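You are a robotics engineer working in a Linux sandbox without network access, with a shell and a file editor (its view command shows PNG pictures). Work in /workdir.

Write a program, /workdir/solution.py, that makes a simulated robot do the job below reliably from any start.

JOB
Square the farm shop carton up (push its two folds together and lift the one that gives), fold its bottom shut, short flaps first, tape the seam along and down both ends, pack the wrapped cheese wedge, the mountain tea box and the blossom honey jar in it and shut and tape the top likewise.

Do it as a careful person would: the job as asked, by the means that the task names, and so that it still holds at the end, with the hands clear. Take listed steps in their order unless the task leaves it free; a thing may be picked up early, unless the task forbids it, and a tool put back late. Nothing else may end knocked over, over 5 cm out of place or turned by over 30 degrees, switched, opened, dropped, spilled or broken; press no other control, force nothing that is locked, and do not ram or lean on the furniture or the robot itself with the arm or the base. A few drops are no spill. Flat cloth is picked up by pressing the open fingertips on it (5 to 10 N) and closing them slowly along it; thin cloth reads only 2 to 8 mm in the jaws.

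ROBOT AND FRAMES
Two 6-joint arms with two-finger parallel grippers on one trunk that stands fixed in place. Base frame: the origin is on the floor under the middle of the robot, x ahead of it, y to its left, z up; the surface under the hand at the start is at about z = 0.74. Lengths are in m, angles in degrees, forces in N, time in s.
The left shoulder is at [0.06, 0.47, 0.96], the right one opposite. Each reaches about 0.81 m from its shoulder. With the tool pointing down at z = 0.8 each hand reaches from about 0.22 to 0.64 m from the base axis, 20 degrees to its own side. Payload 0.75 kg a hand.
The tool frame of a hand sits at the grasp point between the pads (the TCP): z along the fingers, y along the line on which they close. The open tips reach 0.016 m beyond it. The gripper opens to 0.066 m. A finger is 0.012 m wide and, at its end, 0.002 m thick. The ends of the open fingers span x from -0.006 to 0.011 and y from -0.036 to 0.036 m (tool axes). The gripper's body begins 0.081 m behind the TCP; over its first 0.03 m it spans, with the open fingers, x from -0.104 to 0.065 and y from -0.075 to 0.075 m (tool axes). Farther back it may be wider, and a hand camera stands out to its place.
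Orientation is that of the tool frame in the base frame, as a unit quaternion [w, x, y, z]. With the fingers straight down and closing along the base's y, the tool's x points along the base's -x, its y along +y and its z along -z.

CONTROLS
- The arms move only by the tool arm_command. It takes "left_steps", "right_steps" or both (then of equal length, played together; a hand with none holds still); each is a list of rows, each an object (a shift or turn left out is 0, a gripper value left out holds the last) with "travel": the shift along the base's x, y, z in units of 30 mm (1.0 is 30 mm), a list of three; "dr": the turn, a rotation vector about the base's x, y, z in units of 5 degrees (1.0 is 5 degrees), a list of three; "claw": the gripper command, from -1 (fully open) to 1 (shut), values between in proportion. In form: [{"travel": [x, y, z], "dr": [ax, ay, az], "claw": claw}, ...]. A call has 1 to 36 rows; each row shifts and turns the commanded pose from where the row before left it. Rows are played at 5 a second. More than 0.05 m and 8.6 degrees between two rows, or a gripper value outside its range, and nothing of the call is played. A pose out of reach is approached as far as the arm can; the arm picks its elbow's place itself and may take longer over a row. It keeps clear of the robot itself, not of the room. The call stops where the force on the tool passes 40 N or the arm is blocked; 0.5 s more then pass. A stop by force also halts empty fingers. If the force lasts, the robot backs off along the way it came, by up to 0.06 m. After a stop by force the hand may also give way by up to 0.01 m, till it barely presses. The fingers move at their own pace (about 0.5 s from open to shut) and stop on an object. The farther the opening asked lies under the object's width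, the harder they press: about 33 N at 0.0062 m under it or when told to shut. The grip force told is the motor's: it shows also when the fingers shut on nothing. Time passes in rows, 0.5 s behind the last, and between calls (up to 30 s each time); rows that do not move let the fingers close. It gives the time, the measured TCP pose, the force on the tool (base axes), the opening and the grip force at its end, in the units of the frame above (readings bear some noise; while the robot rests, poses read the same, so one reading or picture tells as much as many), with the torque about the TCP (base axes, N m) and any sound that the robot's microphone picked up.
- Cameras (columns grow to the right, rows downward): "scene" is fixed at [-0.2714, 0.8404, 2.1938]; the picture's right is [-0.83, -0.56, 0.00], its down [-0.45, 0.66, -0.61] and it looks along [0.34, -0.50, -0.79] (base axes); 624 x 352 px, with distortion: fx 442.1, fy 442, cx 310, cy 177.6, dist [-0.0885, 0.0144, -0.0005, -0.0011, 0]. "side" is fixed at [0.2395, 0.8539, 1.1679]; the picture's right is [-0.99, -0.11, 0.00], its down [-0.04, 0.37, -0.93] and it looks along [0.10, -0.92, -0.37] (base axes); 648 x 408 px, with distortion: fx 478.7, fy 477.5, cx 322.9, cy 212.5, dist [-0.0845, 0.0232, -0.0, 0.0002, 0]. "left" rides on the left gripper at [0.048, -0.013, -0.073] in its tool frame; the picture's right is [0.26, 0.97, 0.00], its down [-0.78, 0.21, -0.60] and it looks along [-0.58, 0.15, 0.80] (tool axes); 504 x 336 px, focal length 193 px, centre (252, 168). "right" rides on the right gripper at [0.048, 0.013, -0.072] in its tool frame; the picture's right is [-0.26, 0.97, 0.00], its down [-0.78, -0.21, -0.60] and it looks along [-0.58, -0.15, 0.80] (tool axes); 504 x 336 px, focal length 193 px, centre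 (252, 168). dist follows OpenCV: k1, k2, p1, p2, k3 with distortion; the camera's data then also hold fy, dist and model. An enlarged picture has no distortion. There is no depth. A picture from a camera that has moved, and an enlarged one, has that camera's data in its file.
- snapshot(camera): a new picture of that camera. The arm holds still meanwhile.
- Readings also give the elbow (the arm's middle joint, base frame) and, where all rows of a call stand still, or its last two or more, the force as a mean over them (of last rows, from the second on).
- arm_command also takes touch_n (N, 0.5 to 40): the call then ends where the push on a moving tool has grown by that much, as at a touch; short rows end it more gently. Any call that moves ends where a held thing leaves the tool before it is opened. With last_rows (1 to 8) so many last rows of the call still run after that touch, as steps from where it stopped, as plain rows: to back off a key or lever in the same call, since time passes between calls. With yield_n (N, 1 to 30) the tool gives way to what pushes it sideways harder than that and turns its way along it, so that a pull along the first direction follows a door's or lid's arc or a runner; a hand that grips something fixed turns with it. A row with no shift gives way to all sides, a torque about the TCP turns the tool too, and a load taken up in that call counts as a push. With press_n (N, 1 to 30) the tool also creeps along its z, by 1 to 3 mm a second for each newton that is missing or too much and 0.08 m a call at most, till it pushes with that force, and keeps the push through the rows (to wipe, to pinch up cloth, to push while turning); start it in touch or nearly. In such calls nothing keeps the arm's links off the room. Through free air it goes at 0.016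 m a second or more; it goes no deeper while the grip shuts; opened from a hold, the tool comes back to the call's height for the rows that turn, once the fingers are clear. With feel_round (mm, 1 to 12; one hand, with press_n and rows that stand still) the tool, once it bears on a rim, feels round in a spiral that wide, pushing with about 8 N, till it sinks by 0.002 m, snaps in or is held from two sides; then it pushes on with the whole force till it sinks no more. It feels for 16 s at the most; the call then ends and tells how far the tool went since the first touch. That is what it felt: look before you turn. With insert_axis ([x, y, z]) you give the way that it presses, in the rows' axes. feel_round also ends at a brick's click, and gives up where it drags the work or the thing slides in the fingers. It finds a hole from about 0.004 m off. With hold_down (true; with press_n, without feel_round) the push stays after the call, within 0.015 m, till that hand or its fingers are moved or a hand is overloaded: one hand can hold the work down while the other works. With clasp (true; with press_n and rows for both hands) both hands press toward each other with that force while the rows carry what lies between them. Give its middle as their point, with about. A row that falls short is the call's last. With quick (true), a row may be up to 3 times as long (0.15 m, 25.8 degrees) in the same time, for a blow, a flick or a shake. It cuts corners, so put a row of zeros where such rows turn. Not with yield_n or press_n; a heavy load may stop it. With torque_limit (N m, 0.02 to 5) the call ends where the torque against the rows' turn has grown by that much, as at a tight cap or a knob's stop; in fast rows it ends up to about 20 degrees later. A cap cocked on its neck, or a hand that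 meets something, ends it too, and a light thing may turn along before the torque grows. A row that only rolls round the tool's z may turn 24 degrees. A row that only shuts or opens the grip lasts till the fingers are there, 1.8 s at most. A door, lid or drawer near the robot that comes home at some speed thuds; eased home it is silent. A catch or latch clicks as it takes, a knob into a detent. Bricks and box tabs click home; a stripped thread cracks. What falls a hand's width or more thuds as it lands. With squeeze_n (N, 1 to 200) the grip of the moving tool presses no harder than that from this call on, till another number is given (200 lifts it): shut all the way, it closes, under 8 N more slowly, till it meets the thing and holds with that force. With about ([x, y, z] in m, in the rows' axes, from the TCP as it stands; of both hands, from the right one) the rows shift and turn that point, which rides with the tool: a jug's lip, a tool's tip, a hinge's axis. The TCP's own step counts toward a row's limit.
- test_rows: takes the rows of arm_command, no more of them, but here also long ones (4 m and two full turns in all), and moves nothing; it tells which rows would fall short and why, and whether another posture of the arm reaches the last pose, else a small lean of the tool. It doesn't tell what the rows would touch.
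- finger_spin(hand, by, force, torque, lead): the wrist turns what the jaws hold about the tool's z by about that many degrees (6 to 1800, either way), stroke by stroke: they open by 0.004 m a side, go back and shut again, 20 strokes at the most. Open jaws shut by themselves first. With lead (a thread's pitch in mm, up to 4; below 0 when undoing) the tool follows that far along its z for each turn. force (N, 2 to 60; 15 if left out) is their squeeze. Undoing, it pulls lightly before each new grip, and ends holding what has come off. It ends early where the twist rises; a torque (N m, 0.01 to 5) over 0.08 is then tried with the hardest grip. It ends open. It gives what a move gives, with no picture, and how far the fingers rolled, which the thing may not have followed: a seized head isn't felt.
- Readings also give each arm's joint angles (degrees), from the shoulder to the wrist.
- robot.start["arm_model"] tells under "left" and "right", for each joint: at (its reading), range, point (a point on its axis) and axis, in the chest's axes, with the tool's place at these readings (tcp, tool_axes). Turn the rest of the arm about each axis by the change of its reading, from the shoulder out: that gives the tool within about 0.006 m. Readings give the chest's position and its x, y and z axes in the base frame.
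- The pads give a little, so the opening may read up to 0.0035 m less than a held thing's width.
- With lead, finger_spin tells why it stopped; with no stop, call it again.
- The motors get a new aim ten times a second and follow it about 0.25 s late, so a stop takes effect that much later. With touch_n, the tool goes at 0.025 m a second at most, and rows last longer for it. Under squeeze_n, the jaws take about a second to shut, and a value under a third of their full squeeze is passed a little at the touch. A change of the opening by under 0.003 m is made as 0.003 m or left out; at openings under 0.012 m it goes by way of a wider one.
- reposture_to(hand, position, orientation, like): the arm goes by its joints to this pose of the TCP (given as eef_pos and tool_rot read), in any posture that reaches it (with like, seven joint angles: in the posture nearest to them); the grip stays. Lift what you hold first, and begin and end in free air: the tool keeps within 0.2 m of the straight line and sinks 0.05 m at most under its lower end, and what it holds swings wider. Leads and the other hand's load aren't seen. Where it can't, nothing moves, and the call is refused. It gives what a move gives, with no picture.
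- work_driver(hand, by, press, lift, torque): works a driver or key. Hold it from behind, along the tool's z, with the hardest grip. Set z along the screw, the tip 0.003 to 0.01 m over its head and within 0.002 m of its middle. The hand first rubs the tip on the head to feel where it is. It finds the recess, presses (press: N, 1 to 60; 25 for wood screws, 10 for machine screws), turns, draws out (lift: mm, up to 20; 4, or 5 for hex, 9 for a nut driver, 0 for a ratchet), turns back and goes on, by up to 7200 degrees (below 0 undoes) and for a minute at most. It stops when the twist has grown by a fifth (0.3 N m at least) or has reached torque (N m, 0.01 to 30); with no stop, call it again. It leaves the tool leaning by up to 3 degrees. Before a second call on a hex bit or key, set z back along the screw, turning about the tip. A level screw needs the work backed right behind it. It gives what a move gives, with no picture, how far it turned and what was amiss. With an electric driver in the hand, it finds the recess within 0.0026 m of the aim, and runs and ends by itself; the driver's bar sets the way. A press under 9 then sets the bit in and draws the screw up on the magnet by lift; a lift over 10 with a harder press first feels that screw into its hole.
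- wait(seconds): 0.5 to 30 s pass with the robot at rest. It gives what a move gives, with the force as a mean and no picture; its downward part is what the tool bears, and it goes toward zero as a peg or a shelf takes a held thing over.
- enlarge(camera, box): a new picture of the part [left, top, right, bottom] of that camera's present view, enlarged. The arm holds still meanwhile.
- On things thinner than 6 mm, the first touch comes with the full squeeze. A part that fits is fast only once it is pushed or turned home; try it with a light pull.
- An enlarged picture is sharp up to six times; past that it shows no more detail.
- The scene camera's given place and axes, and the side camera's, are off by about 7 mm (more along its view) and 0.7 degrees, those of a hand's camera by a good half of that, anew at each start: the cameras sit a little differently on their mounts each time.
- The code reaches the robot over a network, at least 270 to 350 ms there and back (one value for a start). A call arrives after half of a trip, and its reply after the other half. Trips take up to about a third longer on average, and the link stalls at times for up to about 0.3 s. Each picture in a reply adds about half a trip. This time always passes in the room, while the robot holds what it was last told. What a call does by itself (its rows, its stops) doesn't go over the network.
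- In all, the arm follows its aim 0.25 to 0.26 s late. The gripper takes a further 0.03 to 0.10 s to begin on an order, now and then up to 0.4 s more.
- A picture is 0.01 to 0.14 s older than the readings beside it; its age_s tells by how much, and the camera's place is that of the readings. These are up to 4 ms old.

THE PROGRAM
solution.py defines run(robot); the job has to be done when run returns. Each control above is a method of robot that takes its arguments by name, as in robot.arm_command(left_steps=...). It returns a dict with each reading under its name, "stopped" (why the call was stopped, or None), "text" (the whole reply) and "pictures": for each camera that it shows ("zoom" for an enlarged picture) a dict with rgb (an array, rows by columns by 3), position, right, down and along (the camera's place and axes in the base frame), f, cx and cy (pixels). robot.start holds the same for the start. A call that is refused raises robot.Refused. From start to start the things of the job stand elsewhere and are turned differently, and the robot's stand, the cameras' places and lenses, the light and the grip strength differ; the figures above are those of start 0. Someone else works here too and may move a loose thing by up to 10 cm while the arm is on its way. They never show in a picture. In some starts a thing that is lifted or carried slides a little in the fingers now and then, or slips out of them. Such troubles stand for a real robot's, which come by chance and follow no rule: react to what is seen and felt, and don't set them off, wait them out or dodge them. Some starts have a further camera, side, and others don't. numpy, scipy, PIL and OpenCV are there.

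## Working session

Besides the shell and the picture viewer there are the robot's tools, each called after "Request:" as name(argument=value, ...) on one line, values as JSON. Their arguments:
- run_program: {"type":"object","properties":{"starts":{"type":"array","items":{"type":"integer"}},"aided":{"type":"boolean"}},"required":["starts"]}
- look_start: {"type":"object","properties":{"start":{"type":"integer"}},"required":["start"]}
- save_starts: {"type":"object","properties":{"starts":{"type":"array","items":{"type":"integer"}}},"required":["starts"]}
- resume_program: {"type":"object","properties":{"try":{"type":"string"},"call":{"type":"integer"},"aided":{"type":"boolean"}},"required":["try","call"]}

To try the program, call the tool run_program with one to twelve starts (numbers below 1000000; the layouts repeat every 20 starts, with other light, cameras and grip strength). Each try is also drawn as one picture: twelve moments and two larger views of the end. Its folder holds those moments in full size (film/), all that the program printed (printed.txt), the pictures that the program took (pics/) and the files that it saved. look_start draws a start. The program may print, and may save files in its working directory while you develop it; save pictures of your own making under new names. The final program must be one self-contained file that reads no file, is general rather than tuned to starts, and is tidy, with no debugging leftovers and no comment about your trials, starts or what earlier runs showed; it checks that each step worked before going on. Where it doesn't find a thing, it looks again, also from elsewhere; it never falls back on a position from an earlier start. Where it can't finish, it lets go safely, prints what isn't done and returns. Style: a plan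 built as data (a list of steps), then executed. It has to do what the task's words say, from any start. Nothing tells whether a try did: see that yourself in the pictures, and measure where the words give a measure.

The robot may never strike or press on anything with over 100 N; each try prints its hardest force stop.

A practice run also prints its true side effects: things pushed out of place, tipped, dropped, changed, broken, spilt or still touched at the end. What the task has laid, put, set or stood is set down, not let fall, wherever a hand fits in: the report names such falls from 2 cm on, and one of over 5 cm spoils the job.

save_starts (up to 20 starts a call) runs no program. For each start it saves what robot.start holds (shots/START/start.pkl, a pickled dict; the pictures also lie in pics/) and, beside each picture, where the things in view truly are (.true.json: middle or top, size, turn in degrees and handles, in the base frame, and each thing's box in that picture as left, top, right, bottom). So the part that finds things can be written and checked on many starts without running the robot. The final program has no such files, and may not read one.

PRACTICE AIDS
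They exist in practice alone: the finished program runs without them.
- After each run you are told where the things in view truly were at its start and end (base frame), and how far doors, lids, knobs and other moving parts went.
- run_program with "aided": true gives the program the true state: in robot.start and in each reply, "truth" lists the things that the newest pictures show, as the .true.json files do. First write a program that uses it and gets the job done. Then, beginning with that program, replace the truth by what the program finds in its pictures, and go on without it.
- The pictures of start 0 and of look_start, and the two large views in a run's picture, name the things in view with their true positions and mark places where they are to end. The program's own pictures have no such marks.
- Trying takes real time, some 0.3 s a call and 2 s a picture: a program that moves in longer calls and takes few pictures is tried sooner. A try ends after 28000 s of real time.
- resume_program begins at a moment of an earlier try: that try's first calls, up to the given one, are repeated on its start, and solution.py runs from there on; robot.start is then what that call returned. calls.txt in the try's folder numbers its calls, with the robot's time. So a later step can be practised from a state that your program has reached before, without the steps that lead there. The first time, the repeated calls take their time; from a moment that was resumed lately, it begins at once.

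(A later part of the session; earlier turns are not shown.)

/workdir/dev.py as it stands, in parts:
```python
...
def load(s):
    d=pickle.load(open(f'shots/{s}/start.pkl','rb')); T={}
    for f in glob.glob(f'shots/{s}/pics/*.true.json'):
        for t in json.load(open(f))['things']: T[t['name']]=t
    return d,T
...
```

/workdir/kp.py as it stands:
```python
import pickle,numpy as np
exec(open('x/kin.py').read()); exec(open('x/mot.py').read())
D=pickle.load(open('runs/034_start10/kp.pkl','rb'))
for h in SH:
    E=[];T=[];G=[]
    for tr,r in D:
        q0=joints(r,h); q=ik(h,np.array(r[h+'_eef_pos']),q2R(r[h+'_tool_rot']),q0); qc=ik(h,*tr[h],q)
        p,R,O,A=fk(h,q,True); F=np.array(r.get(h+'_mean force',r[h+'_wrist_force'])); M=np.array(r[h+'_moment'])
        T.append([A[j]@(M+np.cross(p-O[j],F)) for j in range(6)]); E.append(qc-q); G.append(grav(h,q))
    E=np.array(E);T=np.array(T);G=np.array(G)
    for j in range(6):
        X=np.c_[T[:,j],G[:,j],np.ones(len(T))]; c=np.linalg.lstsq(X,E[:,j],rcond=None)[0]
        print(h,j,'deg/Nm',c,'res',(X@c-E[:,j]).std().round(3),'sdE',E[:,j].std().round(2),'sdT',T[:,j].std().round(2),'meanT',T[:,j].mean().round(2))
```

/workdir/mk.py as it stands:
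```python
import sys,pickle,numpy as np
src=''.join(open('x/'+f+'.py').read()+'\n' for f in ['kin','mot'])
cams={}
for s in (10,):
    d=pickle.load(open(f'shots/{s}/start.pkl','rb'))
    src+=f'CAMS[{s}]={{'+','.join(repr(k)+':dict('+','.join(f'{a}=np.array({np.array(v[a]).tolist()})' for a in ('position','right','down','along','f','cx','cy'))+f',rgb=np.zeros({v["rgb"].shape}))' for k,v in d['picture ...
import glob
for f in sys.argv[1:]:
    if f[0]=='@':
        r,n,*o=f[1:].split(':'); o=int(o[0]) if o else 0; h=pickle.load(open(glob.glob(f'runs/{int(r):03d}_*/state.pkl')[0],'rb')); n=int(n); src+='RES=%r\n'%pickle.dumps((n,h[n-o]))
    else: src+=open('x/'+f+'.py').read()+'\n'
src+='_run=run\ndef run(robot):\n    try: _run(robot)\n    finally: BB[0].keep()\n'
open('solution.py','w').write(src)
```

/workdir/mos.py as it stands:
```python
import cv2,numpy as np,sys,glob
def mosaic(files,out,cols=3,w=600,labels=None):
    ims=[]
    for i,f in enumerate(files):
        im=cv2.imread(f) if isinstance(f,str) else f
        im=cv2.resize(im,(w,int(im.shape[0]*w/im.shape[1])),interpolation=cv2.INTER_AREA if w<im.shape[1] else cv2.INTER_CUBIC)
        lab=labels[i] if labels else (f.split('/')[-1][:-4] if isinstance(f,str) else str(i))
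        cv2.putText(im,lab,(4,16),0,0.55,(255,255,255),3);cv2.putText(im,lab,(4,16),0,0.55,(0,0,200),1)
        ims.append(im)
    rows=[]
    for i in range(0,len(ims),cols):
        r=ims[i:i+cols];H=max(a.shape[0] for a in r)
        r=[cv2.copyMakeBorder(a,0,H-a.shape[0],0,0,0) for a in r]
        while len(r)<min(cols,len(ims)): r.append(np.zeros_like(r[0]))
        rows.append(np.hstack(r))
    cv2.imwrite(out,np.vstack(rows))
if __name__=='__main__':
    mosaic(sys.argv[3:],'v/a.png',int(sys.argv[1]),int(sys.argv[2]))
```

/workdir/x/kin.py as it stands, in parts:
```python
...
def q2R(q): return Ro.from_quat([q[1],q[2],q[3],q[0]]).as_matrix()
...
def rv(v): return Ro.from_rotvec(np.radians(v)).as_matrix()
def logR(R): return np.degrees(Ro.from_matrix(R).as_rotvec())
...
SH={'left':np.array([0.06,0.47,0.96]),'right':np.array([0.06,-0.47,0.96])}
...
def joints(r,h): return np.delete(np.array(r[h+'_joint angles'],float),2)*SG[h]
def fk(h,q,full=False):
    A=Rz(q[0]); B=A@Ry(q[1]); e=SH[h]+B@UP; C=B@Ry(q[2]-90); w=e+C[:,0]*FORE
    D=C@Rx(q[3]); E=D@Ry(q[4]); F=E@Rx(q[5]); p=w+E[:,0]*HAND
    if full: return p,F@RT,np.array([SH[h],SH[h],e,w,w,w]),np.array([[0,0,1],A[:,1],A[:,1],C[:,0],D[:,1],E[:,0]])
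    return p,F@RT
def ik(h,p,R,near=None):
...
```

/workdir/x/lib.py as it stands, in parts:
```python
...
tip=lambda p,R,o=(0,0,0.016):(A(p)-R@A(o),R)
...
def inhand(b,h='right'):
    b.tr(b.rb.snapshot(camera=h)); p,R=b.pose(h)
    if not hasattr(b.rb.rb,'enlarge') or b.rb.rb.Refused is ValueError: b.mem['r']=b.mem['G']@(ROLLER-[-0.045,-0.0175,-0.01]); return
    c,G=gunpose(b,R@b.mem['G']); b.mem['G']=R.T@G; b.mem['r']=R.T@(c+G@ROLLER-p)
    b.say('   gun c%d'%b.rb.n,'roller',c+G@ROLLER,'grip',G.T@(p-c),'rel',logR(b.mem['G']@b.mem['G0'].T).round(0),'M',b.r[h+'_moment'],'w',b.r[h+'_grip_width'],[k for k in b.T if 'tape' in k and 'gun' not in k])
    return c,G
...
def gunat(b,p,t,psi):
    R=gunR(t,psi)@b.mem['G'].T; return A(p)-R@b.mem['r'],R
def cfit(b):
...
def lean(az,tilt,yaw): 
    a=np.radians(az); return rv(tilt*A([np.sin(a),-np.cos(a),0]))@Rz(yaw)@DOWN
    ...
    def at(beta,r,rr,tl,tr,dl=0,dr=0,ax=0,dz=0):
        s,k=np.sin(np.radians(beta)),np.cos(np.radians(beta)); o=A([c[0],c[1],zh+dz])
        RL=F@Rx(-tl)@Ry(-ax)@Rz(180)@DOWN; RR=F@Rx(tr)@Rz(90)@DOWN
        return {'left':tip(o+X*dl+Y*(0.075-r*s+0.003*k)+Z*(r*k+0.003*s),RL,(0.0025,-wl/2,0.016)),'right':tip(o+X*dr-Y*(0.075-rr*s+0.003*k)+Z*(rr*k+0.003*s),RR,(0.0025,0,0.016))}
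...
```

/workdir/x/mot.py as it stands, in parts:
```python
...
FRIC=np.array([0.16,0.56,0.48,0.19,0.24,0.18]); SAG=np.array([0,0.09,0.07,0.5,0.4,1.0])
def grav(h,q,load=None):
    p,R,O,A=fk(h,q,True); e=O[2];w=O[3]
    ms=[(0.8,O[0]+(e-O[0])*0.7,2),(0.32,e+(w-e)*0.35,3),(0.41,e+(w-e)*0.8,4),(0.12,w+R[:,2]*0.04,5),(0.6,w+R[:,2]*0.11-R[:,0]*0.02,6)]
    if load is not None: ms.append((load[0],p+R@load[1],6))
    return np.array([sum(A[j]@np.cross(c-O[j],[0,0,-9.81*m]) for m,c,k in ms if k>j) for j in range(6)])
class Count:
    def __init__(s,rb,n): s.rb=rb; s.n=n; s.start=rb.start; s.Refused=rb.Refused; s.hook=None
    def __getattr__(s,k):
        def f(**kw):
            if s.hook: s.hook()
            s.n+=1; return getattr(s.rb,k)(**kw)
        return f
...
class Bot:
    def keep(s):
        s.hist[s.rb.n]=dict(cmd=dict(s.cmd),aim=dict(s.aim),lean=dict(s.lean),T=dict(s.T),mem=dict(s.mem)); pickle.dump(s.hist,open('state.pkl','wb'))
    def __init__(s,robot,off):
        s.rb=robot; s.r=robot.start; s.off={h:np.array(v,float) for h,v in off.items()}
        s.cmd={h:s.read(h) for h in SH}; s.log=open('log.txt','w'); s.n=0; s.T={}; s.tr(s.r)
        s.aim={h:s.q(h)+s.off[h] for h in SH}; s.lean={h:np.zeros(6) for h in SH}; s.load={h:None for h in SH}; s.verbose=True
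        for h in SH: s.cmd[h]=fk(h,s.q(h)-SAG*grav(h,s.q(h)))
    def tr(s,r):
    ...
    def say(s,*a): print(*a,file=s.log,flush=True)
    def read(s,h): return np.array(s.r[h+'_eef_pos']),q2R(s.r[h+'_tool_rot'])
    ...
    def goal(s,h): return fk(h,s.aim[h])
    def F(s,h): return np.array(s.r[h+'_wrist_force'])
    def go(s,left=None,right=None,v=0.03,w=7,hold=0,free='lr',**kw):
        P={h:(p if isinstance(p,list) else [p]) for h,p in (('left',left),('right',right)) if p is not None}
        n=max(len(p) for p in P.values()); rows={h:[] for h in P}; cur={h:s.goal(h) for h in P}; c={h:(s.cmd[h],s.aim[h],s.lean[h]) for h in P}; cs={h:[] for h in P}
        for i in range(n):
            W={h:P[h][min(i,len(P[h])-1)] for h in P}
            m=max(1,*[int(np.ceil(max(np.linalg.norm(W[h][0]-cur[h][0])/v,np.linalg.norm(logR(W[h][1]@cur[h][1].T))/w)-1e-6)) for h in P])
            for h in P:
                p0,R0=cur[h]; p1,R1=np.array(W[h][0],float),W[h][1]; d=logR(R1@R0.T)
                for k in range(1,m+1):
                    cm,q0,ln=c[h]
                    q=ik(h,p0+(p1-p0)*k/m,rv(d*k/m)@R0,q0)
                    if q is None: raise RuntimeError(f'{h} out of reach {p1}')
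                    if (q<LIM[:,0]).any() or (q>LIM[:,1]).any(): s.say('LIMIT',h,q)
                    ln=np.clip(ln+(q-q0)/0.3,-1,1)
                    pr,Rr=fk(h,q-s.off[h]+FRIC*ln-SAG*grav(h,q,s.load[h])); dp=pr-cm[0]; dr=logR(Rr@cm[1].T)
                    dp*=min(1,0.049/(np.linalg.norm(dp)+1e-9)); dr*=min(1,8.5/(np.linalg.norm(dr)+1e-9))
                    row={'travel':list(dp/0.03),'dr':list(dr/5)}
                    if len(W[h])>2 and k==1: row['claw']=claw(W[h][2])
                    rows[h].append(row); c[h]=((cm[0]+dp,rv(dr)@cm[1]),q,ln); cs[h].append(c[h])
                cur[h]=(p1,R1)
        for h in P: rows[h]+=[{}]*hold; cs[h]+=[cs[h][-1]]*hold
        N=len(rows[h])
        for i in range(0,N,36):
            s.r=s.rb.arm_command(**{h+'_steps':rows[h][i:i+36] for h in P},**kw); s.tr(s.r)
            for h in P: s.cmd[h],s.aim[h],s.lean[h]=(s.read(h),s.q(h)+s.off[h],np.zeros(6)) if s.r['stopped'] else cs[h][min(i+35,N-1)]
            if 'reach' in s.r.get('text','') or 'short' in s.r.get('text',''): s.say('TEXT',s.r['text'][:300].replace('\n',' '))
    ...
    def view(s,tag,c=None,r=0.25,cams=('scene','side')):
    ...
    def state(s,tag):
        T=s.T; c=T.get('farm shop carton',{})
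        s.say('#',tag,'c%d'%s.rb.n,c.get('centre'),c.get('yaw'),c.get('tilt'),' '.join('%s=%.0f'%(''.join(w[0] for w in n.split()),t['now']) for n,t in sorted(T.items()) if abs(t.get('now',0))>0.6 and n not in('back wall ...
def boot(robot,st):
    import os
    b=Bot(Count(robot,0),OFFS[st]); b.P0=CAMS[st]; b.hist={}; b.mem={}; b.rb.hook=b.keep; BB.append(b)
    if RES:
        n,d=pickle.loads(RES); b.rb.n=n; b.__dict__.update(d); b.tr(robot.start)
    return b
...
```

```bash
cd /workdir; cat >> kp.py <<'E'
h='right'
for tr,r in D[:24]:
    q0=joints(r,h); q=ik(h,np.array(r[h+'_eef_pos']),q2R(r[h+'_tool_rot']),q0); qc=ik(h,*tr[h],q)
    p,R,O,A=fk(h,q,True); F=np.array(r.get(h+'_mean force',r[h+'_wrist_force'])); M=np.array(r[h+'_moment'])
    print((qc-q).round(2),F.round(1),M,np.array([A[j]@(M+np.cross(p-O[j],F)) for j in range(6)]).round(1))
print(D[0][1]['text'])
E
python3 kp.py | tail -n +13
```

```text
[ 0.61  0.83  0.31 -0.62 -0.24  0.55] [ 0.4 -0.3  1.9] [ 0.21 -0.18  0.02] [-0.1 -0.9 -0.7 -0.1 -0.1 -0. ]
[ 0.02 -0.86  0.58 -0.87 -0.65  0.96] [ 1.2  0.8 -2.7] [ 0.02  0.3  -0.11] [ 0.2  1.4  1.   0.4  0.1 -0. ]
[-0.36  0.49 -0.39  0.6  -0.37 -0.26] [-6.  -4.6 -1.8] [-0.22  0.2   0.04] [ 0.2  0.7  2.7 -0.1  1.8 -0. ]
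[ 0.49 -1.03  1.7  -0.95 -2.01  0.9 ] [8.7 1.8 1.1] [ 0.01  0.28 -0.12] [ 0.6  0.3 -2.3 -0.  -1.2  0. ]
[ 0.67 -0.25  0.7  -1.57 -1.03  1.56] [-6.3 -2.4 -1.6] [-0.09  0.16 -0.03] [-0.1  0.2  2.1  0.1  1.5 -0. ]
[ 0.26  0.08  0.99 -1.07 -2.07  0.8 ] [ 2.9 -0.1  2.9] [-0.09  0.28  0.04] [ 0.  -0.8 -1.5 -0.1 -0.4 -0.1]
[ 0.16 -0.43  1.21 -0.61 -0.44  1.09] [-8.3 -7.  -1.6] [ 0.24 -0.13  0.12] [-0.9  0.6  2.6  0.3  1.8 -0. ]
[-0.37 -0.93  0.48  0.39 -0.38 -0.77] [8.6 4.1 1. ] [-0.17  0.23  0.04] [ 0.2  0.3 -2.4  0.  -1.5 -0.1]
[ 0.91  0.01  0.7  -1.29 -0.7   1.29] [ 6.   4.2 -1.5] [ 0.21 -0.19 -0.04] [-0.1  0.  -2.2  0.  -1.7  0. ]
[ 0.09  0.31 -0.19  0.1   0.23  0.22] [-10.1  -3.3  -2.7] [ 0.   -0.3   0.02] [-0.   0.6  2.8 -0.1  1.7  0. ]
[ 0.56 -1.16  1.18 -0.97 -0.99  0.75] [7.5 0.2 2.7] [-0.06  0.28  0.01] [ 0.1 -0.1 -2.4  0.  -1.3 -0. ]
[ 0.67  0.98 -0.79 -0.21 -0.32  0.87] [-5.  -3.1 -0.4] [-0.17  0.14  0.01] [ 0.   0.5  2.3 -0.   1.4 -0. ]
[ 0.32 -0.07  0.67 -1.28 -0.67  0.9 ] [-6.1 -4.9 -3.2] [ 0.12 -0.04  0.02] [-0.6  0.5  2.5  0.3  1.5  0. ]
[ 0.16 -0.4   1.43 -1.11 -1.4   0.88] [5.  0.2 3.8] [-0.05  0.25  0.01] [ 0.2 -0.2 -2.1 -0.1 -1.  -0.1]
[ 0.02  0.35 -0.42 -0.15  0.43  0.32] [-6.6 -3.  -2.2] [ 0.19 -0.18  0.16] [-0.9  0.3  2.3  0.4  1.2  0. ]
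[-0.69  0.31 -0.    0.36  0.02 -0.13] [-7.2 -4.5 -3. ] [ 0.08 -0.26  0.06] [-0.1  0.3  2.3  0.   1.2 -0. ]
[ 0.21 -0.34  0.74 -0.88 -0.95 -0.28] [-9.6 -2.6 -5.4] [ 0.   -0.29 -0.02] [ 0.3  0.9  3.  -0.1  1.8 -0. ]
[ 0.22  0.4   0.55 -0.66 -1.1  -0.39] [0.  0.1 2.2] [-0.08 -0.13  0.03] [ 0.1 -0.8 -0.5 -0.   0.1 -0. ]
[ 0.39 -0.73  0.52 -0.86 -0.7   0.82] [ 2.3 -0.1 -3.6] [ 0.06 -0.02  0.02] [-0.1  1.5  0.7  0.1 -0.5 -0. ]
[ 0.07  0.76  0.09  0.01 -0.68  0.01] [0.6 0.2 3.3] [-0.17  0.24  0.03] [-0.  -1.1 -0.9 -0.   0.1 -0. ]
[ 0.4   0.11  0.51 -1.1  -0.72  0.1 ] [-9.5 -2.1 -3.9] [ 0.13 -0.25  0.02] [ 0.   0.5  2.7  0.2  1.5 -0. ]
[ 0.48 -0.39  0.76 -0.67 -0.81  0.83] [7.2 1.3 3.2] [-0.12  0.29  0.02] [ 0.1 -0.  -2.3 -0.1 -1.2 -0. ]
[ 0.36  0.91  0.53 -2.73 -1.2   2.52] [0.6 0.5 3.6] [-0.01  0.27 -0.15] [ 0.  -1.2 -1.3 -0.  -0.1  0.1]
[ 0.2   0.47 -0.06 -0.52 -0.62  0.17] [-5.8 -6.5 -2.4] [ 0.12 -0.24  0.04] [ 0.2  0.5  2.6 -0.1  1.4 -0. ]
clock: 2.5
left_eef_pos: [0.4715, 0.1619, 1.0539]
left_tool_rot: [-0.148, -0.039, 0.948, -0.278]
left_wrist_force: [-15.3, 5.6, -5.9]
left_mean force: [-13.77, 6.2, -5.4]
left_moment: [-0.02, -0.19, 0.15]
left_grip_width: 0.066
left_finger_force: 0.1
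left_joint angles: [23.4, 31.1, 0.0, 53.6, 36.9, 95.6, 31.7]
left_elbow: [0.249, 0.3881, 1.1861]
right_eef_pos: [0.3614, -0.3111, 0.931]
right_tool_rot: [-0.186, -0.151, 0.955, -0.178]
right_wrist_force: [-0.1, 0.2, 1.9]
right_mean force: [0.36, -0.3, 1.9]
right_moment: [0.21, -0.18, 0.02]
right_grip_width: 0.066
right_finger_force: 0.0
right_joint angles: [33.3, 19.7, 0.0, 93.5, -9.5, 95.1, 16.9]
right_elbow: [0.1911, -0.3841, 1.2219]
left joints allow a turn about the tool's z of: [200.0, -140.0]
right joints allow a turn about the tool's z of: [150.0, -190.0]
chest position: [0.0001, 0.0001, 0.9601]
chest axes: [[1.0, 0.0, 0.0], [0.0, 1.0, 0.0], [0.0, 0.0, 1.0]]
```

```bash
cd /workdir; cat > kp.py <<'E'
import pickle,numpy as np
exec(open('x/kin.py').read()); exec(open('x/mot.py').read())
from scipy.optimize import least_squares
D=pickle.load(open('runs/034_start10/kp.pkl','rb'))
for h in SH:
  for mode in (0,1):
    Q=[];T=[];G=[]
    for tr,r in D:
        q0=joints(r,h); q=ik(h,np.array(r[h+'_eef_pos']),q2R(r[h+'_tool_rot']),q0)
        p,R,O,A=fk(h,q,True); F=np.array(r.get(h+'_mean force',r[h+'_wrist_force'])); M=np.array(r[h+'_moment'])
        c=p if mode==0 else O[3]
        T.append([A[j]@(M+np.cross(c-O[j],F)) for j in range(6)]); Q.append(q); G.append(grav(h,q))
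    Q=np.array(Q);T=np.array(T);G=np.array(G)
    def res(x,show=False):
        E=np.array([ik(h,tr[h][0]+x[:3]/1000,tr[h][1]@rv(x[3:]),q)-q for (tr,r),q in zip(D,Q)]); out=[]
        for j in range(6):
            X=np.c_[T[:,j],G[:,j]]; c=np.linalg.lstsq(X,E[:,j],rcond=None)[0]; out.append(X@c-E[:,j])
            if show: print(h,j,'deg/Nm',c,'res',out[-1].std().round(3),'sdE',E[:,j].std().round(2),'sdT',T[:,j].std().round(2),'meanT',T[:,j].mean().round(2))
        return np.concatenate(out)
    x=least_squares(res,np.zeros(6)).x; print(mode,x); res(x,True)
E
python3 kp.py
```

```text
0 [-1.041 -0.633  6.178  0.706 -0.426  0.02 ]
left 0 deg/Nm [0.072 0.   ] res 0.203 sdE 0.21 sdT 0.47 meanT -0.09
left 1 deg/Nm [-0.208 -0.082] res 0.567 sdE 0.57 sdT 0.96 meanT 0.35
left 2 deg/Nm [-0.169 -0.058] res 0.445 sdE 0.61 sdT 2.45 meanT 0.67
left 3 deg/Nm [-0.284 -0.364] res 0.239 sdE 0.27 sdT 0.28 meanT 0.04
left 4 deg/Nm [ 0.041 -0.416] res 0.348 sdE 0.36 sdT 1.43 meanT 0.32
left 5 deg/Nm [-1.291 -4.92 ] res 0.328 sdE 0.36 sdT 0.03 meanT -0.01
1 [-1.699 -0.271  7.04   0.719 -0.461  0.001]
left 0 deg/Nm [-0.541  0.   ] res 0.208 sdE 0.22 sdT 0.11 meanT -0.01
left 1 deg/Nm [-0.4   -0.141] res 0.253 sdE 0.56 sdT 1.4 meanT 0.03
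left 2 deg/Nm [-0.358 -0.036] res 0.418 sdE 0.58 sdT 1.13 meanT 0.35
left 3 deg/Nm [-0.975 -0.338] res 0.229 sdE 0.27 sdT 0.08 meanT 0.0
left 4 deg/Nm [-0.888 -0.021] res 0.307 sdE 0.35 sdT 0.19 meanT -0.04
left 5 deg/Nm [-1.02  -4.215] res 0.338 sdE 0.36 sdT 0.03 meanT -0.01
0 [ 3.277  1.895  7.002 -0.901 -0.585  0.002]
right 0 deg/Nm [0.015 0.   ] res 0.218 sdE 0.22 sdT 0.4 meanT -0.02
right 1 deg/Nm [-0.276  0.027] res 0.469 sdE 0.51 sdT 0.68 meanT 0.19
right 2 deg/Nm [-0.187 -0.272] res 0.371 sdE 0.51 sdT 1.99 meanT 0.23
right 3 deg/Nm [-0.285 -0.658] res 0.22 sdE 0.28 sdT 0.18 meanT 0.02
right 4 deg/Nm [ 0.083 -1.163] res 0.304 sdE 0.4 sdT 1.19 meanT 0.11
right 5 deg/Nm [ 1.288 -2.133] res 0.285 sdE 0.29 sdT 0.03 meanT -0.01
1 [ 1.277  1.453  7.679 -0.905 -0.543 -0.007]
right 0 deg/Nm [-0.698  0.   ] res 0.211 sdE 0.22 sdT 0.1 meanT 0.01
right 1 deg/Nm [-0.352 -0.069] res 0.321 sdE 0.5 sdT 1.22 meanT 0.09
right 2 deg/Nm [-0.374 -0.177] res 0.35 sdE 0.47 sdT 0.87 meanT 0.13
right 3 deg/Nm [-2.195 -0.256] res 0.194 sdE 0.28 sdT 0.08 meanT -0.01
right 4 deg/Nm [-0.797 -0.381] res 0.24 sdE 0.35 sdT 0.26 meanT -0.01
right 5 deg/Nm [ 1.291 -2.62 ] res 0.304 sdE 0.32 sdT 0.03 meanT -0.01
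```

```bash
cd /workdir; cat > x/e23.py <<'E'
def run(robot):
    b=boot(robot,10); rng=np.random.default_rng(0); D=[]
    true={h:b.read(h) for h in SH}
    rb=b.rb.rb; tag=[0]
    class W:
        start=rb.start; Refused=rb.Refused
        def arm_command(s,**k):
            r=rb.arm_command(**k)
            for h in SH:
                for row in k.get(h+'_steps',[]):
                    true[h]=(true[h][0]+0.03*A(row.get('travel',[0,0,0])),rv(5*A(row.get('dr',[0,0,0])))@true[h][1])
            D.append((dict(true),{a:v for a,v in r.items() if a not in('pictures','truth')},tag[0])); return r
    b.rb.rb=W(); b.verbose=True
    for p,R in (([.62,-.55,.74],lean(0,20,0)),([.3,-.68,.74],lean(-90,25,30)),([.55,-.7,.74],lean(150,25,-60)),([.25,-.43,.74],lean(60,15,-30))):
        p=A(p); tag[0]=0
        b.go(right=[(*tip(p+[0,0,0.15],R),0.0),tip(p+[0,0,0.02],R)],hold=3); tag[0]=1
        for d in ([0,0,0],[0,0,-8],[0,0,-16],[0,0,-24],[8,0,-24],[-8,0,-24],[0,8,-24],[0,-8,-24],[0,0,-16],[0,0,-8]):
            if b.go(right=tip(p+A(d)/1000,R),hold=4,v=0.008,free=''): break
        if b.r['stopped']: D.pop(); break
        tag[0]=0; b.go(right=tip(p+[0,0,0.15],R),hold=3,free='')
    pickle.dump(D,open('kp.pkl','wb'))
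E
python3 mk.py lib e23; python3 dry.py | cut -c1-100 | awk 'NR%6==1'
```

```text
 c1 r [ 0.614 -0.552  0.77 ] [ -8  44  82   0  36 -14]
 c7 r [ 0.61  -0.552  0.739] [ -8  47  84   2  30 -16]
 c13 r [ 0.297 -0.672  0.769] [-25  18 139 -69  27   2]
 c19 r [ 0.294 -0.674  0.734] [-26  26 139 -90  24  24]Traceback (most recent call last):
  File "/workdir/dry.py", line 23, in <module>
    try: G['run'](Rb())
         ~~~~~~~~^^^^^^
  File "solution.py", line 258, in run
    try: _run(robot)
         ~~~~^^^^^^^
  File "solution.py", line 249, in run
    b.go(right=[(*tip(p+[0,0,0.15],R),0.0),tip(p+[0,0,0.02],R)],hold=3); tag[0]=1
    ~~~~^^^^^^^^^^^^^^^^^^^^^^^^^^^^^^^^^^^^^^^^^^^^^^^^^^^^^^^^^^^^^^^
  File "solution.py", line 91, in go
    if q is None: raise RuntimeError(f'{h} out of reach {p1}')
                  ^^^^^^^^^^^^^^^^^^^^^^^^^^^^^^^^^^^^^^^^^^^^
RuntimeError: right out of reach [ 0.556 -0.703  0.905]
```

Request:
run_program(starts=[10])

```text
start 10: the program ran to its end; ended at 11 s after 4 calls; force stops 1, the hardest at 42 N; side effects: none; picture: runs/035_start10/film.png
truly, at the start (base frame, m): farm shop carton middle [0.375, -0.125, 0.742], turned -90.0 degrees; wrapped cheese wedge middle [0.377, 0.276, 0.76], turned -153.0 degrees; farm shop carton inside top [0.33, -0.125, 0.818], turned -90.0 degrees; mountain tea box middle [0.527, 0.107, 0.76], turned -171.0 degrees; blossom honey jar middle [0.384, 0.109, 0.771], turned -175.0 degrees; farm shop carton left bottom flap middle [0.29, -0.09, 0.748], turned to 0.0 degrees (shut 90.0, open 0.0); farm shop carton left wall middle [0.375, -0.09, 0.748], turned to 2.0 degrees (shut 90.0, open 0.0); farm shop carton front bottom flap middle [0.286, -0.125, 0.742],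 turned to 0.0 degrees (shut 90.0, open 0.0); farm shop carton left top flap middle [0.46, -0.09, 0.748], turned to 0.0 degrees (shut 90.0, open 0.0); farm shop carton front top flap middle [0.464, -0.125, 0.742], turned to 0.0 degrees (shut 90.0, open 0.0); farm shop carton back bottom flap middle [0.286, -0.275, 0.751], turned to 0.0 degrees (shut 90.0, open 0.0); farm shop carton back wall middle [0.375, -0.275, 0.751], turned to 178.0 degrees (shut 90.0, open 0.0); farm shop carton right bottom flap middle [0.29, -0.31, 0.744], turned to -0.0 degrees (shut 90.0, open 0.0); farm shop carton right wall middle [0.375, -0.31, 0.744], turned to 2.0 degrees (shut 90.0, open 0.0); farm shop carton back top flap middle [0.464, -0.275, 0.751], turned to 0.0 degrees (shut 90.0, open 0.0); farm shop carton right top flap middle [0.46, -0.31, 0.744], turned to -0.0 degrees (shut 90.0, open 0.0)
truly, at the end (base frame, m): farm shop carton middle [0.375, -0.125, 0.742], turned -90.0 degrees; wrapped cheese wedge middle [0.377, 0.276, 0.76], turned -153.0 degrees; farm shop carton inside top [0.33, -0.125, 0.818], turned -90.0 degrees; mountain tea box middle [0.527, 0.107, 0.76], turned -171.0 degrees; blossom honey jar middle [0.384, 0.109, 0.771], turned -175.0 degrees; red tape gun middle [0.394, -0.536, 0.769], turned 10.0 degrees; farm shop carton right top flap middle [0.46, -0.31, 0.744], turned to -0.0 degrees (shut 90.0, open 0.0); farm shop carton back top flap middle [0.464, -0.275, 0.751], turned to 0.0 degrees (shut 90.0, open 0.0); farm shop carton right wall middle [0.375, -0.31, 0.744], turned to 2.0 degrees (shut 90.0, open 0.0); farm shop carton back wall middle [0.375, -0.275, 0.751], turned to 178.0 degrees (shut 90.0, open 0.0); leaflet middle [0.729,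 -0.2, 0.873], turned -90.0 degrees; farm shop carton right bottom flap middle [0.29, -0.31, 0.744], turned to -0.0 degrees (shut 90.0, open 0.0); farm shop carton left bottom flap middle [0.29, -0.09, 0.748], turned to 0.0 degrees (shut 90.0, open 0.0); farm shop carton left wall middle [0.375, -0.09, 0.748], turned to 2.0 degrees (shut 90.0, open 0.0); farm shop carton back bottom flap middle [0.286, -0.275, 0.751], turned to 0.0 degrees (shut 90.0, open 0.0); farm shop carton left top flap middle [0.46, -0.09, 0.748], turned to 0.0 degrees (shut 90.0, open 0.0)
truly, parts that move: farm shop carton left bottom flap turns from 90 (shut) to 0 (open) degrees: 0 at the start, 0 to 0 on the way, 0 at the end; farm shop carton left wall turns from 90 (shut) to 0 (open) degrees: 2 at the start, 2 to 2 on the way, 2 at the end; farm shop carton front bottom flap turns from 90 (shut) to 0 (open) degrees: 0 at the start, 0 to 0 on the way, 0 at the end; farm shop carton left top flap turns from 90 (shut) to 0 (open) degrees: 0 at the start, 0 to 0 on the way, 0 at the end; farm shop carton front top flap turns from 90 (shut) to 0 (open) degrees: 0 at the start, 0 to 0 on the way, 0 at the end; farm shop carton back bottom flap turns from 90 (shut) to 0 (open) degrees: 0 at the start, 0 to 0 on the way, 0 at the end; farm shop carton back wall turns from 90 (shut) to 0 (open) degrees: 178 at the start, 178 to 178 on the way, 178 at the end; farm shop carton right bottom flap turns from 90 (shut) to 0 (open) degrees: -0 at the start, -0 to -0 on the way, -0 at the end
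```

```bash
cd /workdir; cut -c1-150 runs/035_start10/log.txt
```

```text
 c1 r [ 0.609 -0.549  0.768] e [-5.5  1.3 -6.8] [0.5 1.1 0.1] F [-7.  2.  4.] w 0.0 q [ -8  44  83   2  37 -16]
 c2 r [ 0.613 -0.55   0.756] e [-1.5 -0.5  1.1] [ 0.1  0.3 -0.1] F [-10.   1.   9.] w 0.0 q [ -8  45  82   2  35 -16]
 c3 r [ 0.614 -0.551  0.756] e [-0.4 -0.7  8.7] [ 0.1  0.2 -0.1] F [-24.   3.  20.] w 0.0 q [ -8  45  82   2  35 -16]
STOP stopped in row 3 (right hand): the force on the tool passed its limit at 42 N (the reading
 c4 r [ 0.616 -0.549  0.756] e [ 1.4  1.3 17.3] [ 0.3 -0.2 -0.1] F [ 2. -0.  2.] w 0.0 q [ -8  45  82   2  34 -16]
```

```bash
cd /workdir; cat > /tmp/k.py <<'E'
exec(open('x/kin.py').read())
def K(q,C,off=(0,0,0.016)):
    p,R,O,A=fk('right',np.array(q,float),True); p=p+R@off; J=np.array([np.cross(A[j],p-O[j]) for j in range(6)]).T
    S=J@np.diag(np.radians(C))@J.T*1000; return np.linalg.inv(S),S
for C in ([.5,.4,.4,1,.9,1],[.4,.4,.4,.4,.4,.4],[.4,.4,.4,2,2,2],[.2,.2,.2,.5,.5,.5]):
    k,S=K([-8,45,82,2,35,-16],C); print(C,k[:,2])
    k,S=K([47,13,76,17,47,-64],C,(0.1,0,0.15)); print('   tape pose',1/S[2,2])
E
python3 /tmp/k.py; python3 - <<'E'
import pickle,numpy as np
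exec(open('/workdir/x/kin.py').read())
D=pickle.load(open('/workdir/runs/035_start10/kp.pkl','rb')); h='right'
for tr,r,t in D:
    q0=joints(r,h); q=ik(h,np.array(r[h+'_eef_pos']),q2R(r[h+'_tool_rot']),q0); qc=ik(h,tr[h][0]+[0.001,0.0015,0.0077],tr[h][1]@rv([-.9,-.54,0]),q)
    p,R,O,A=fk(h,q,True); F=np.array(r.get(h+'_mean force',r[h+'_wrist_force'])); M=np.array(r[h+'_moment'])
    print((qc-q).round(2),F.round(1),M,np.array([A[j]@(M+np.cross(p-O[j],F)) for j in range(6)]).round(1))
E
```

```text
[0.5, 0.4, 0.4, 1, 0.9, 1] [-0.79183563  0.10152347  0.85769181]
   tape pose 0.1871590775017579
[0.4, 0.4, 0.4, 0.4, 0.4, 0.4] [-1.05458488  0.13720308  0.99860506]
   tape pose 0.20151034717610636
[0.4, 0.4, 0.4, 2, 2, 2] [-0.54625804  0.0664778   0.72586256]
   tape pose 0.16213076784338853
[0.2, 0.2, 0.2, 0.5, 0.5, 0.5] [-1.51421059  0.19172792  1.67799427]
   tape pose 0.36937678190959505
[-0.1  -0.64 -0.48  0.23 -0.15 -0.32] [-5.4  0.7  3.6] [-0.02  0.31  0.03] [-0.  -0.7  1.2 -0.1  1.1 -0. ]
[-0.02 -0.3  -0.41  0.31 -0.56 -0.32] [-11.6   1.5   9. ] [ 0.02  0.36 -0.02] [-0.1 -2.2  2.  -0.   2.   0. ]
[-0.01  0.49 -0.45  0.4  -1.37 -0.44] [-23.3   3.3  21.1] [0.03 0.3  0.01] [ 0.  -6.6  2.7 -0.   3.5 -0. ]
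```

```bash
cd /workdir
python3 - <<'E'
s=open('x/mot.py').read()
s=s.replace("class Count:","COMP=np.array([0.2,0.2,0.2,0.5,0.5,0.7])\ndef jt(h,q,F,r):\n    p,R,O,A=fk(h,q,True); return np.einsum('ij,ij->i',A,np.cross(p+R@r-O,F))\nclass Count:")
s=s.replace("s.verbose=True\n","s.verbose=True; s.f={h:np.zeros(3) for h in SH}; s.at={h:np.array([0,0,0.016]) for h in SH}\n",1)
s=s.replace("d=logR(R1@R0.T)\n","d=logR(R1@R0.T); f0=s.f[h]; s.f[h]=np.array(W[h][3],float) if len(W[h])>3 else np.zeros(3)\n")
s=s.replace("pr,Rr=fk(h,q-s.off[h]+FRIC*ln-SAG*grav(h,q,s.load[h]));","tau=jt(h,q,f0+(s.f[h]-f0)*k/m,s.at[h])+(jt(h,q,[0,0,9.81*s.load[h][0]],s.load[h][1]) if s.load[h] else 0)\n                    pr,Rr=fk(h,q-s.off[h]+FRIC*ln-SAG*grav(h,q)+COMP*tau);")
s=s.replace("if len(W[h])>2 and k==1:","if len(W[h])>2 and W[h][2] is not None and k==1:")
s=s.replace("mem=dict(s.mem))","mem=dict(s.mem),f=dict(s.f),at=dict(s.at),load=dict(s.load))")
open('x/mot.py','w').write(s)
E
cat > x/e24.py <<'E'
def run(robot):
    b=boot(robot,10); T=[-1,0,0]; b.load['right']=(0.4,A([0.04,0,0.05])); y=-0.046; xw=0.4835; xn=0.2565; zt=0.9185; b.at['right']=b.mem['r']
    V=lambda tag,x,cams=('scene',): (inhand(b),cfit(b),b.view(tag,[x,y,0.91],0.14,cams=cams))
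    W=lambda x,z,psi,F=(0,0,0):(*gunat(b,[x,y,z],T,psi),None,F)
    b.go(right=[W(xw-0.1,0.95,70),W(xw+0.015,0.95,66)],v=0.015,hold=1,free='')
    for k in range(3): b.go(right=W(xw+0.01-0.008*k,0.94,66),v=0.004,hold=2); inhand(b)
    b.go(right=W(xw-0.015,zt+0.012,66),v=0.004,hold=2,free=''); inhand(b)
    b.go(right=W(xw-0.115,zt+0.012,66,(0,0,-4)),v=0.004,hold=1,free=''); V('ramp',xw-0.06)
    p,R=b.goal('left'); b.go(left=[(p+[0,0,0.03],R),(p+[0,0.15,0.06],R)],v=0.01,free=''); V('off',0.37,('scene','side'))
E
python3 mk.py lib e24 @31:199
```

```text
(no output)
```

Request:
resume_program(try="031_start10", call=199, aided=true)

```text
start 10: the program ran to its end; ended at 453 s after 18 calls; force stops 0; side effects: parcel gun is still touched; picture: runs/036_start10/film.png
truly, at the start (base frame, m): farm shop carton middle [0.375, -0.125, 0.742], turned -90.0 degrees; wrapped cheese wedge middle [0.377, 0.276, 0.76], turned -153.0 degrees; farm shop carton inside top [0.33, -0.125, 0.818], turned -90.0 degrees; mountain tea box middle [0.527, 0.107, 0.76], turned -171.0 degrees; blossom honey jar middle [0.384, 0.109, 0.771], turned -175.0 degrees; farm shop carton left bottom flap middle [0.29, -0.09, 0.748], turned to 0.0 degrees (shut 90.0, open 0.0); farm shop carton left wall middle [0.375, -0.09, 0.748], turned to 2.0 degrees (shut 90.0, open 0.0); farm shop carton front bottom flap middle [0.286, -0.125, 0.742], turned to 0.0 degrees (shut 90.0, open 0.0); farm shop carton left top flap middle [0.46, -0.09, 0.748], turned to 0.0 degrees (shut 90.0, open 0.0); farm shop carton front top flap middle [0.464, -0.125, 0.742], turned to 0.0 degrees (shut 90.0, open 0.0); farm shop carton back bottom flap middle [0.286, -0.275, 0.751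], turned to 0.0 degrees (shut 90.0, open 0.0); farm shop carton back wall middle [0.375, -0.275, 0.751], turned to 178.0 degrees (shut 90.0, open 0.0); farm shop carton right bottom flap middle [0.29, -0.31, 0.744], turned to -0.0 degrees (shut 90.0, open 0.0); farm shop carton right wall middle [0.375, -0.31, 0.744], turned to 2.0 degrees (shut 90.0, open 0.0); farm shop carton back top flap middle [0.464, -0.275, 0.751], turned to 0.0 degrees (shut 90.0, open 0.0); farm shop carton right top flap middle [0.46, -0.31, 0.744], turned to -0.0 degrees (shut 90.0, open 0.0)
truly, at the end (base frame, m): farm shop carton middle [0.371, -0.12, 0.866], turned -1.0 degrees; wrapped cheese wedge middle [0.441, 0.368, 0.76], turned 180.0 degrees; farm shop carton inside top [0.372, -0.043, 0.911], turned -1.0 degrees; mountain tea box middle [0.58, 0.296, 0.76], turned -171.0 degrees; blossom honey jar middle [0.3, 0.38, 0.771], turned -145.0 degrees; red tape gun middle [0.357, -0.047, 1.084], turned 0.0 degrees; farm shop carton back bottom flap middle [0.368, -0.004, 0.919], turned to 87.3 degrees (shut 90.0, open 0.0); farm shop carton back wall middle [0.369, 0.034, 0.866], turned to 88.0 degrees (shut 90.0, open 0.0); farm shop carton left bottom flap middle [0.296, -0.04, 0.913], turned to 90.7 degrees (shut 90.0, open 0.0); farm shop carton left wall middle [0.258, -0.041, 0.866], turned to 92.0 degrees (shut 90.0, open 0.0); farm shop carton front bottom flap middle [0.372, -0.082, 0.919], turned to 87.4 degrees (shut 90.0, open 0.0); farm shop carton right bottom flap middle [0.443, -0.046, 0.911], turned to 92.9 degrees (shut 90.0, open 0.0); farm shop carton back top flap middle [0.369, 0.034, 0.778], turned to 0.5 degrees (shut 90.0, open 0.0); farm shop carton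 left top flap middle [0.258, -0.041, 0.782], turned to 0.0 degrees (shut 90.0, open 0.0); farm shop carton right wall middle [0.482, -0.045, 0.866], turned to 92.0 degrees (shut 90.0, open 0.0); farm shop carton front top flap middle [0.371, -0.118, 0.778], turned to 2.6 degrees (shut 90.0, open 0.0)
truly, parts that move: farm shop carton left bottom flap turns from 90 (shut) to 0 (open) degrees: 0 at the start, 0 to 90.8 on the way, 90.7 at the end; farm shop carton left wall turns from 90 (shut) to 0 (open) degrees: 2 at the start, 2 to 92.1 on the way, 92 at the end; farm shop carton front bottom flap turns from 90 (shut) to 0 (open) degrees: 0 at the start, 0 to 89.7 on the way, 87.4 at the end; farm shop carton left top flap turns from 90 (shut) to 0 (open) degrees: 0 at the start, 0 to 0 on the way, 0 at the end; farm shop carton front top flap turns from 90 (shut) to 0 (open) degrees: 0 at the start, 0 to 4.3 on the way, 2.6 at the end; farm shop carton back bottom flap turns from 90 (shut) to 0 (open) degrees: 0 at the start, 0 to 90.1 on the way, 87.3 at the end; farm shop carton back wall turns from 90 (shut) to 0 (open) degrees: 178 at the start, 87.9 to 178 on the way, 88 at the end; farm shop carton right bottom flap turns from 90 (shut) to 0 (open) degrees: -0 at the start, -0 to 92.9 on the way, 92.9 at the end
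```

```bash
cd /workdir; cut -c1-200 runs/036_start10/log.txt; python3 mos.py 3 600 runs/036_start10/v0*.png
```

```text
 c200 r [ 0.455 -0.027  1.151] e [ 1.7 -1.8 10.1] [ 0.8 -0.3 -0.3] F [-11.  -9. -11.] w 0.0217 q [ 43  21  56  18  61 -64]
 c201 r [ 0.451 -0.026  1.132] e [ 2.8 -0.7  1.8] [ 0.2  0.3 -0.2] F [14. 14.  2.] w 0.0217 q [ 43  20  61  19  58 -65]
   gun c202 roller [ 0.494 -0.047  0.941] grip [-0.051 -0.017 -0.021] rel [  1. -47.   0.] M [-0.23, 0.32, 0.03] w 0.0217 []
 c203 r [ 0.441 -0.024  1.132] e [1.8 1.1 0.9] [-0.2  0.1  0.1] F [13. 13.  2.] w 0.0217 q [ 45  19  63  18  57 -65]
   gun c204 roller [ 0.487 -0.047  0.941] grip [-0.051 -0.016 -0.021] rel [ -0. -46.  -0.] M [-0.07, 0.45, 0.09] w 0.0217 []
 c205 r [ 0.432 -0.024  1.131] e [-0.4  0.5  0.4] [ 0.1 -0.3 -0.1] F [14. 12.  2.] w 0.0217 q [ 46  16  68  17  53 -63]
   gun c206 roller [ 0.478 -0.043  0.941] grip [-0.051 -0.017 -0.021] rel [  2. -47.   0.] M [-0.12, 0.43, 0.12] w 0.0217 []
 c207 r [ 0.423 -0.025  1.122] e [0.6 0.4 1.7] [ 0.3 -0.  -0.3] F [12. 12.  2.] w 0.0217 q [ 46  15  71  18  53 -65]
   gun c208 roller [ 0.47  -0.046  0.932] grip [-0.051 -0.017 -0.021] rel [  1. -46.  -0.] M [-0.2, 0.29, 0.01] w 0.0217 []
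 c209 r [ 0.323 -0.026  1.121] e [ 0.1 -1.4 -0.3] [-0.4 -0.4  0. ] F [ 7. 10.  1.] w 0.0217 q [ 57   2  88   9  45 -52]
   gun c210 roller [ 0.367 -0.047  0.93 ] grip [-0.051 -0.017 -0.021] rel [  1. -47.   1.] M [-0.17, 0.32, 0.04] w 0.0217 []
  CARTON c211 [ 0.37  -0.045  0.866] X [-1.    0.02 -0.  ] Z [ 0. -0. -1.] th 92.1 bbf=90 btf=-1 fbf=90 ftf=4 lbf=91 rbf=93
# ramp c212 [0.371, -0.122, 0.866] -1.0 90 bbf=90 btf=-1 fbf=90 ftf=4 lbf=91 rbf=93 rw=92
 c213 l [0.289 0.114 0.981] e [-1.5  0.6 -3.9] [ 0.5  0.2 -0.3] F [  3. -11.   1.] w 0.04 q [-69   7 102  29  64  99]
   gun c214 roller [ 0.367 -0.047  0.933] grip [-0.05  -0.016 -0.02 ] rel [  1. -47.   0.] M [-0.08, 0.18, -0.01] w 0.0217 []
  CARTON c215 [ 0.37  -0.043  0.866] X [-1.    0.02  0.  ] Z [-0. -0. -1.] th 92.0 bbf=88 fbf=88 ftf=3 lbf=91 rbf=93
# off c217 [0.371, -0.12, 0.866] -1.0 90 bbf=87 fbf=87 ftf=3 lbf=91 rbf=93 rw=92
```

View /workdir/v/a.png

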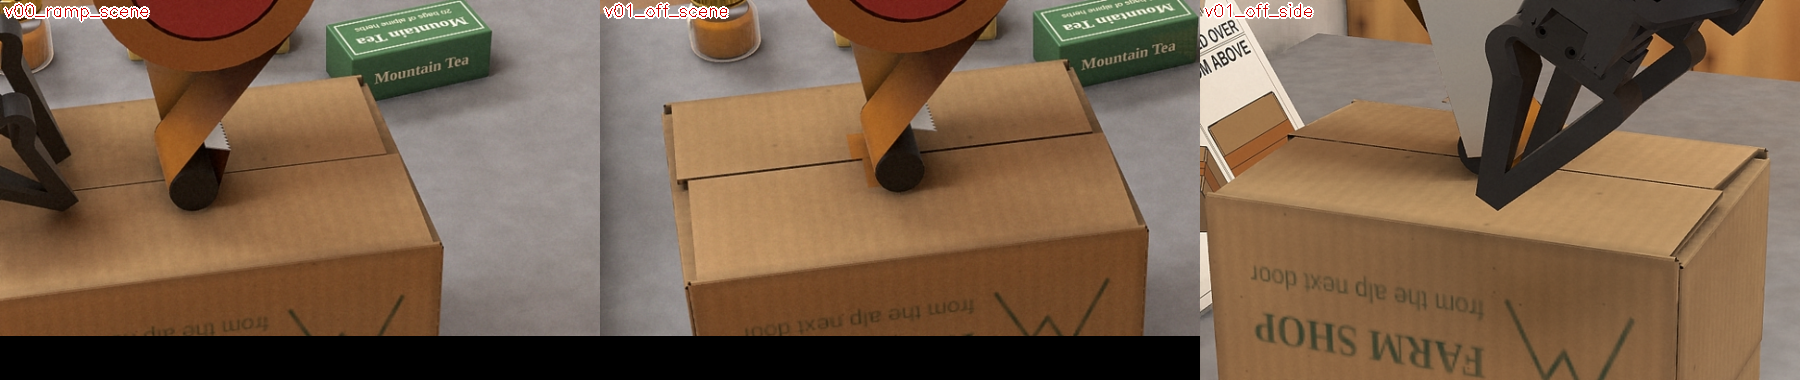

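```bash
cd /workdir; python3 - <<'E'
import pickle,numpy as np
exec(open('x/kin.py').read()); exec(open('x/mot.py').read())
for run,cs in (('036',(200,201,203,205,207,209)),('031',(194,198)),('033',(214,218)),('032',(201,207,209,213))):
    H=pickle.load(open(f'runs/{run}_start10/state.pkl','rb'))
    for n in cs:
        s=H[n]; print(run,n,s['cmd']['right'][0],fk('right',s['aim']['right'])[0],s['lean']['right'],s.get('f',{}).get('right'))
E
```

```text
036 200 [ 0.45  -0.029  1.15 ] [ 0.453 -0.025  1.141] [-1.  1. -1.  1.  1. -1.] [0. 0. 0.]
036 201 [ 0.442 -0.03   1.146] [ 0.448 -0.025  1.131] [ 0.416 -1.     1.     1.    -1.    -1.   ] [0. 0. 0.]
036 203 [ 0.433 -0.029  1.145] [ 0.439 -0.025  1.131] [ 1.    -1.     1.    -0.952 -1.     0.67 ] [0. 0. 0.]
036 205 [ 0.425 -0.029  1.145] [ 0.432 -0.025  1.131] [ 1. -1.  1. -1. -1.  1.] [0. 0. 0.]
036 207 [ 0.415 -0.029  1.134] [ 0.422 -0.025  1.121] [ 1. -1.  1.  1. -1. -1.] [0. 0. 0.]
036 209 [ 0.318 -0.03   1.126] [ 0.323 -0.025  1.121] [ 1. -1.  1. -1. -1.  1.] [ 0.  0. -4.]
031 194 [ 0.418 -0.029  1.13 ] [ 0.425 -0.024  1.122] [ 1.    -1.     1.    -1.    -1.    -0.616] None
031 198 [ 0.346 -0.03   1.13 ] [ 0.351 -0.024  1.122] [ 1. -1.  1. -1. -1.  1.] None
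033 214 [ 0.409 -0.03   1.121] [ 0.415 -0.025  1.113] [ 1.    -1.     1.    -1.    -1.    -0.958] None
033 218 [ 0.332 -0.03   1.118] [ 0.338 -0.025  1.11 ] [ 1. -1.  1. -1. -1.  1.] None
032 201 [ 0.414 -0.03   1.124] [ 0.418 -0.025  1.121] [-1.    -0.034  1.     1.    -1.    -1.   ] None
032 207 [ 0.412 -0.029  1.115] [ 0.418 -0.025  1.106] [ 0.598 -1.     1.    -1.    -1.     1.   ] None
032 209 [ 0.371 -0.029  1.114] [ 0.377 -0.025  1.105] [ 1. -1.  1. -1. -1.  1.] None
032 213 [ 0.322 -0.03   1.113] [ 0.327 -0.025  1.105] [ 1. -1.  1. -1. -1.  1.] None
```

```bash
cd /workdir; cat > x/e25.py <<'E'
def run(robot):
    b=boot(robot,10); T=[-1,0,0]; b.load['right']=(0.2,A([0.04,0,0.05])); y=-0.047; xw=0.4835; xn=0.2565; zt=0.9185; b.at['right']=b.mem['r']
    V=lambda tag,x,cams=('scene',): (inhand(b),b.view(tag,[x,y,0.90],0.08,cams=cams))
    W=lambda x,z,psi,F=(0,0,0):(*gunat(b,[x,y,z],T,psi),None,F)
    p,R=b.goal('left'); b.go(left=(p+[0,0,-0.004],R),v=0.004,hold=1,free='')
    b.go(right=W(xw+0.018,0.885,78),v=0.004,hold=2); inhand(b); b.go(right=W(xw+0.012,0.885,78),v=0.004,hold=2); inhand(b)
    for f in (3,6,9,12,15):
        b.go(right=W(xw+0.012,0.885,78,(-f,0,0)),v=0.003,hold=4,free=''); b.say('  f',f,b.r['right_mean force'],b.r['left_mean force']); V('f%d'%f,xw)
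E
python3 mk.py lib e25 @31:187
```

```text
(no output)
```

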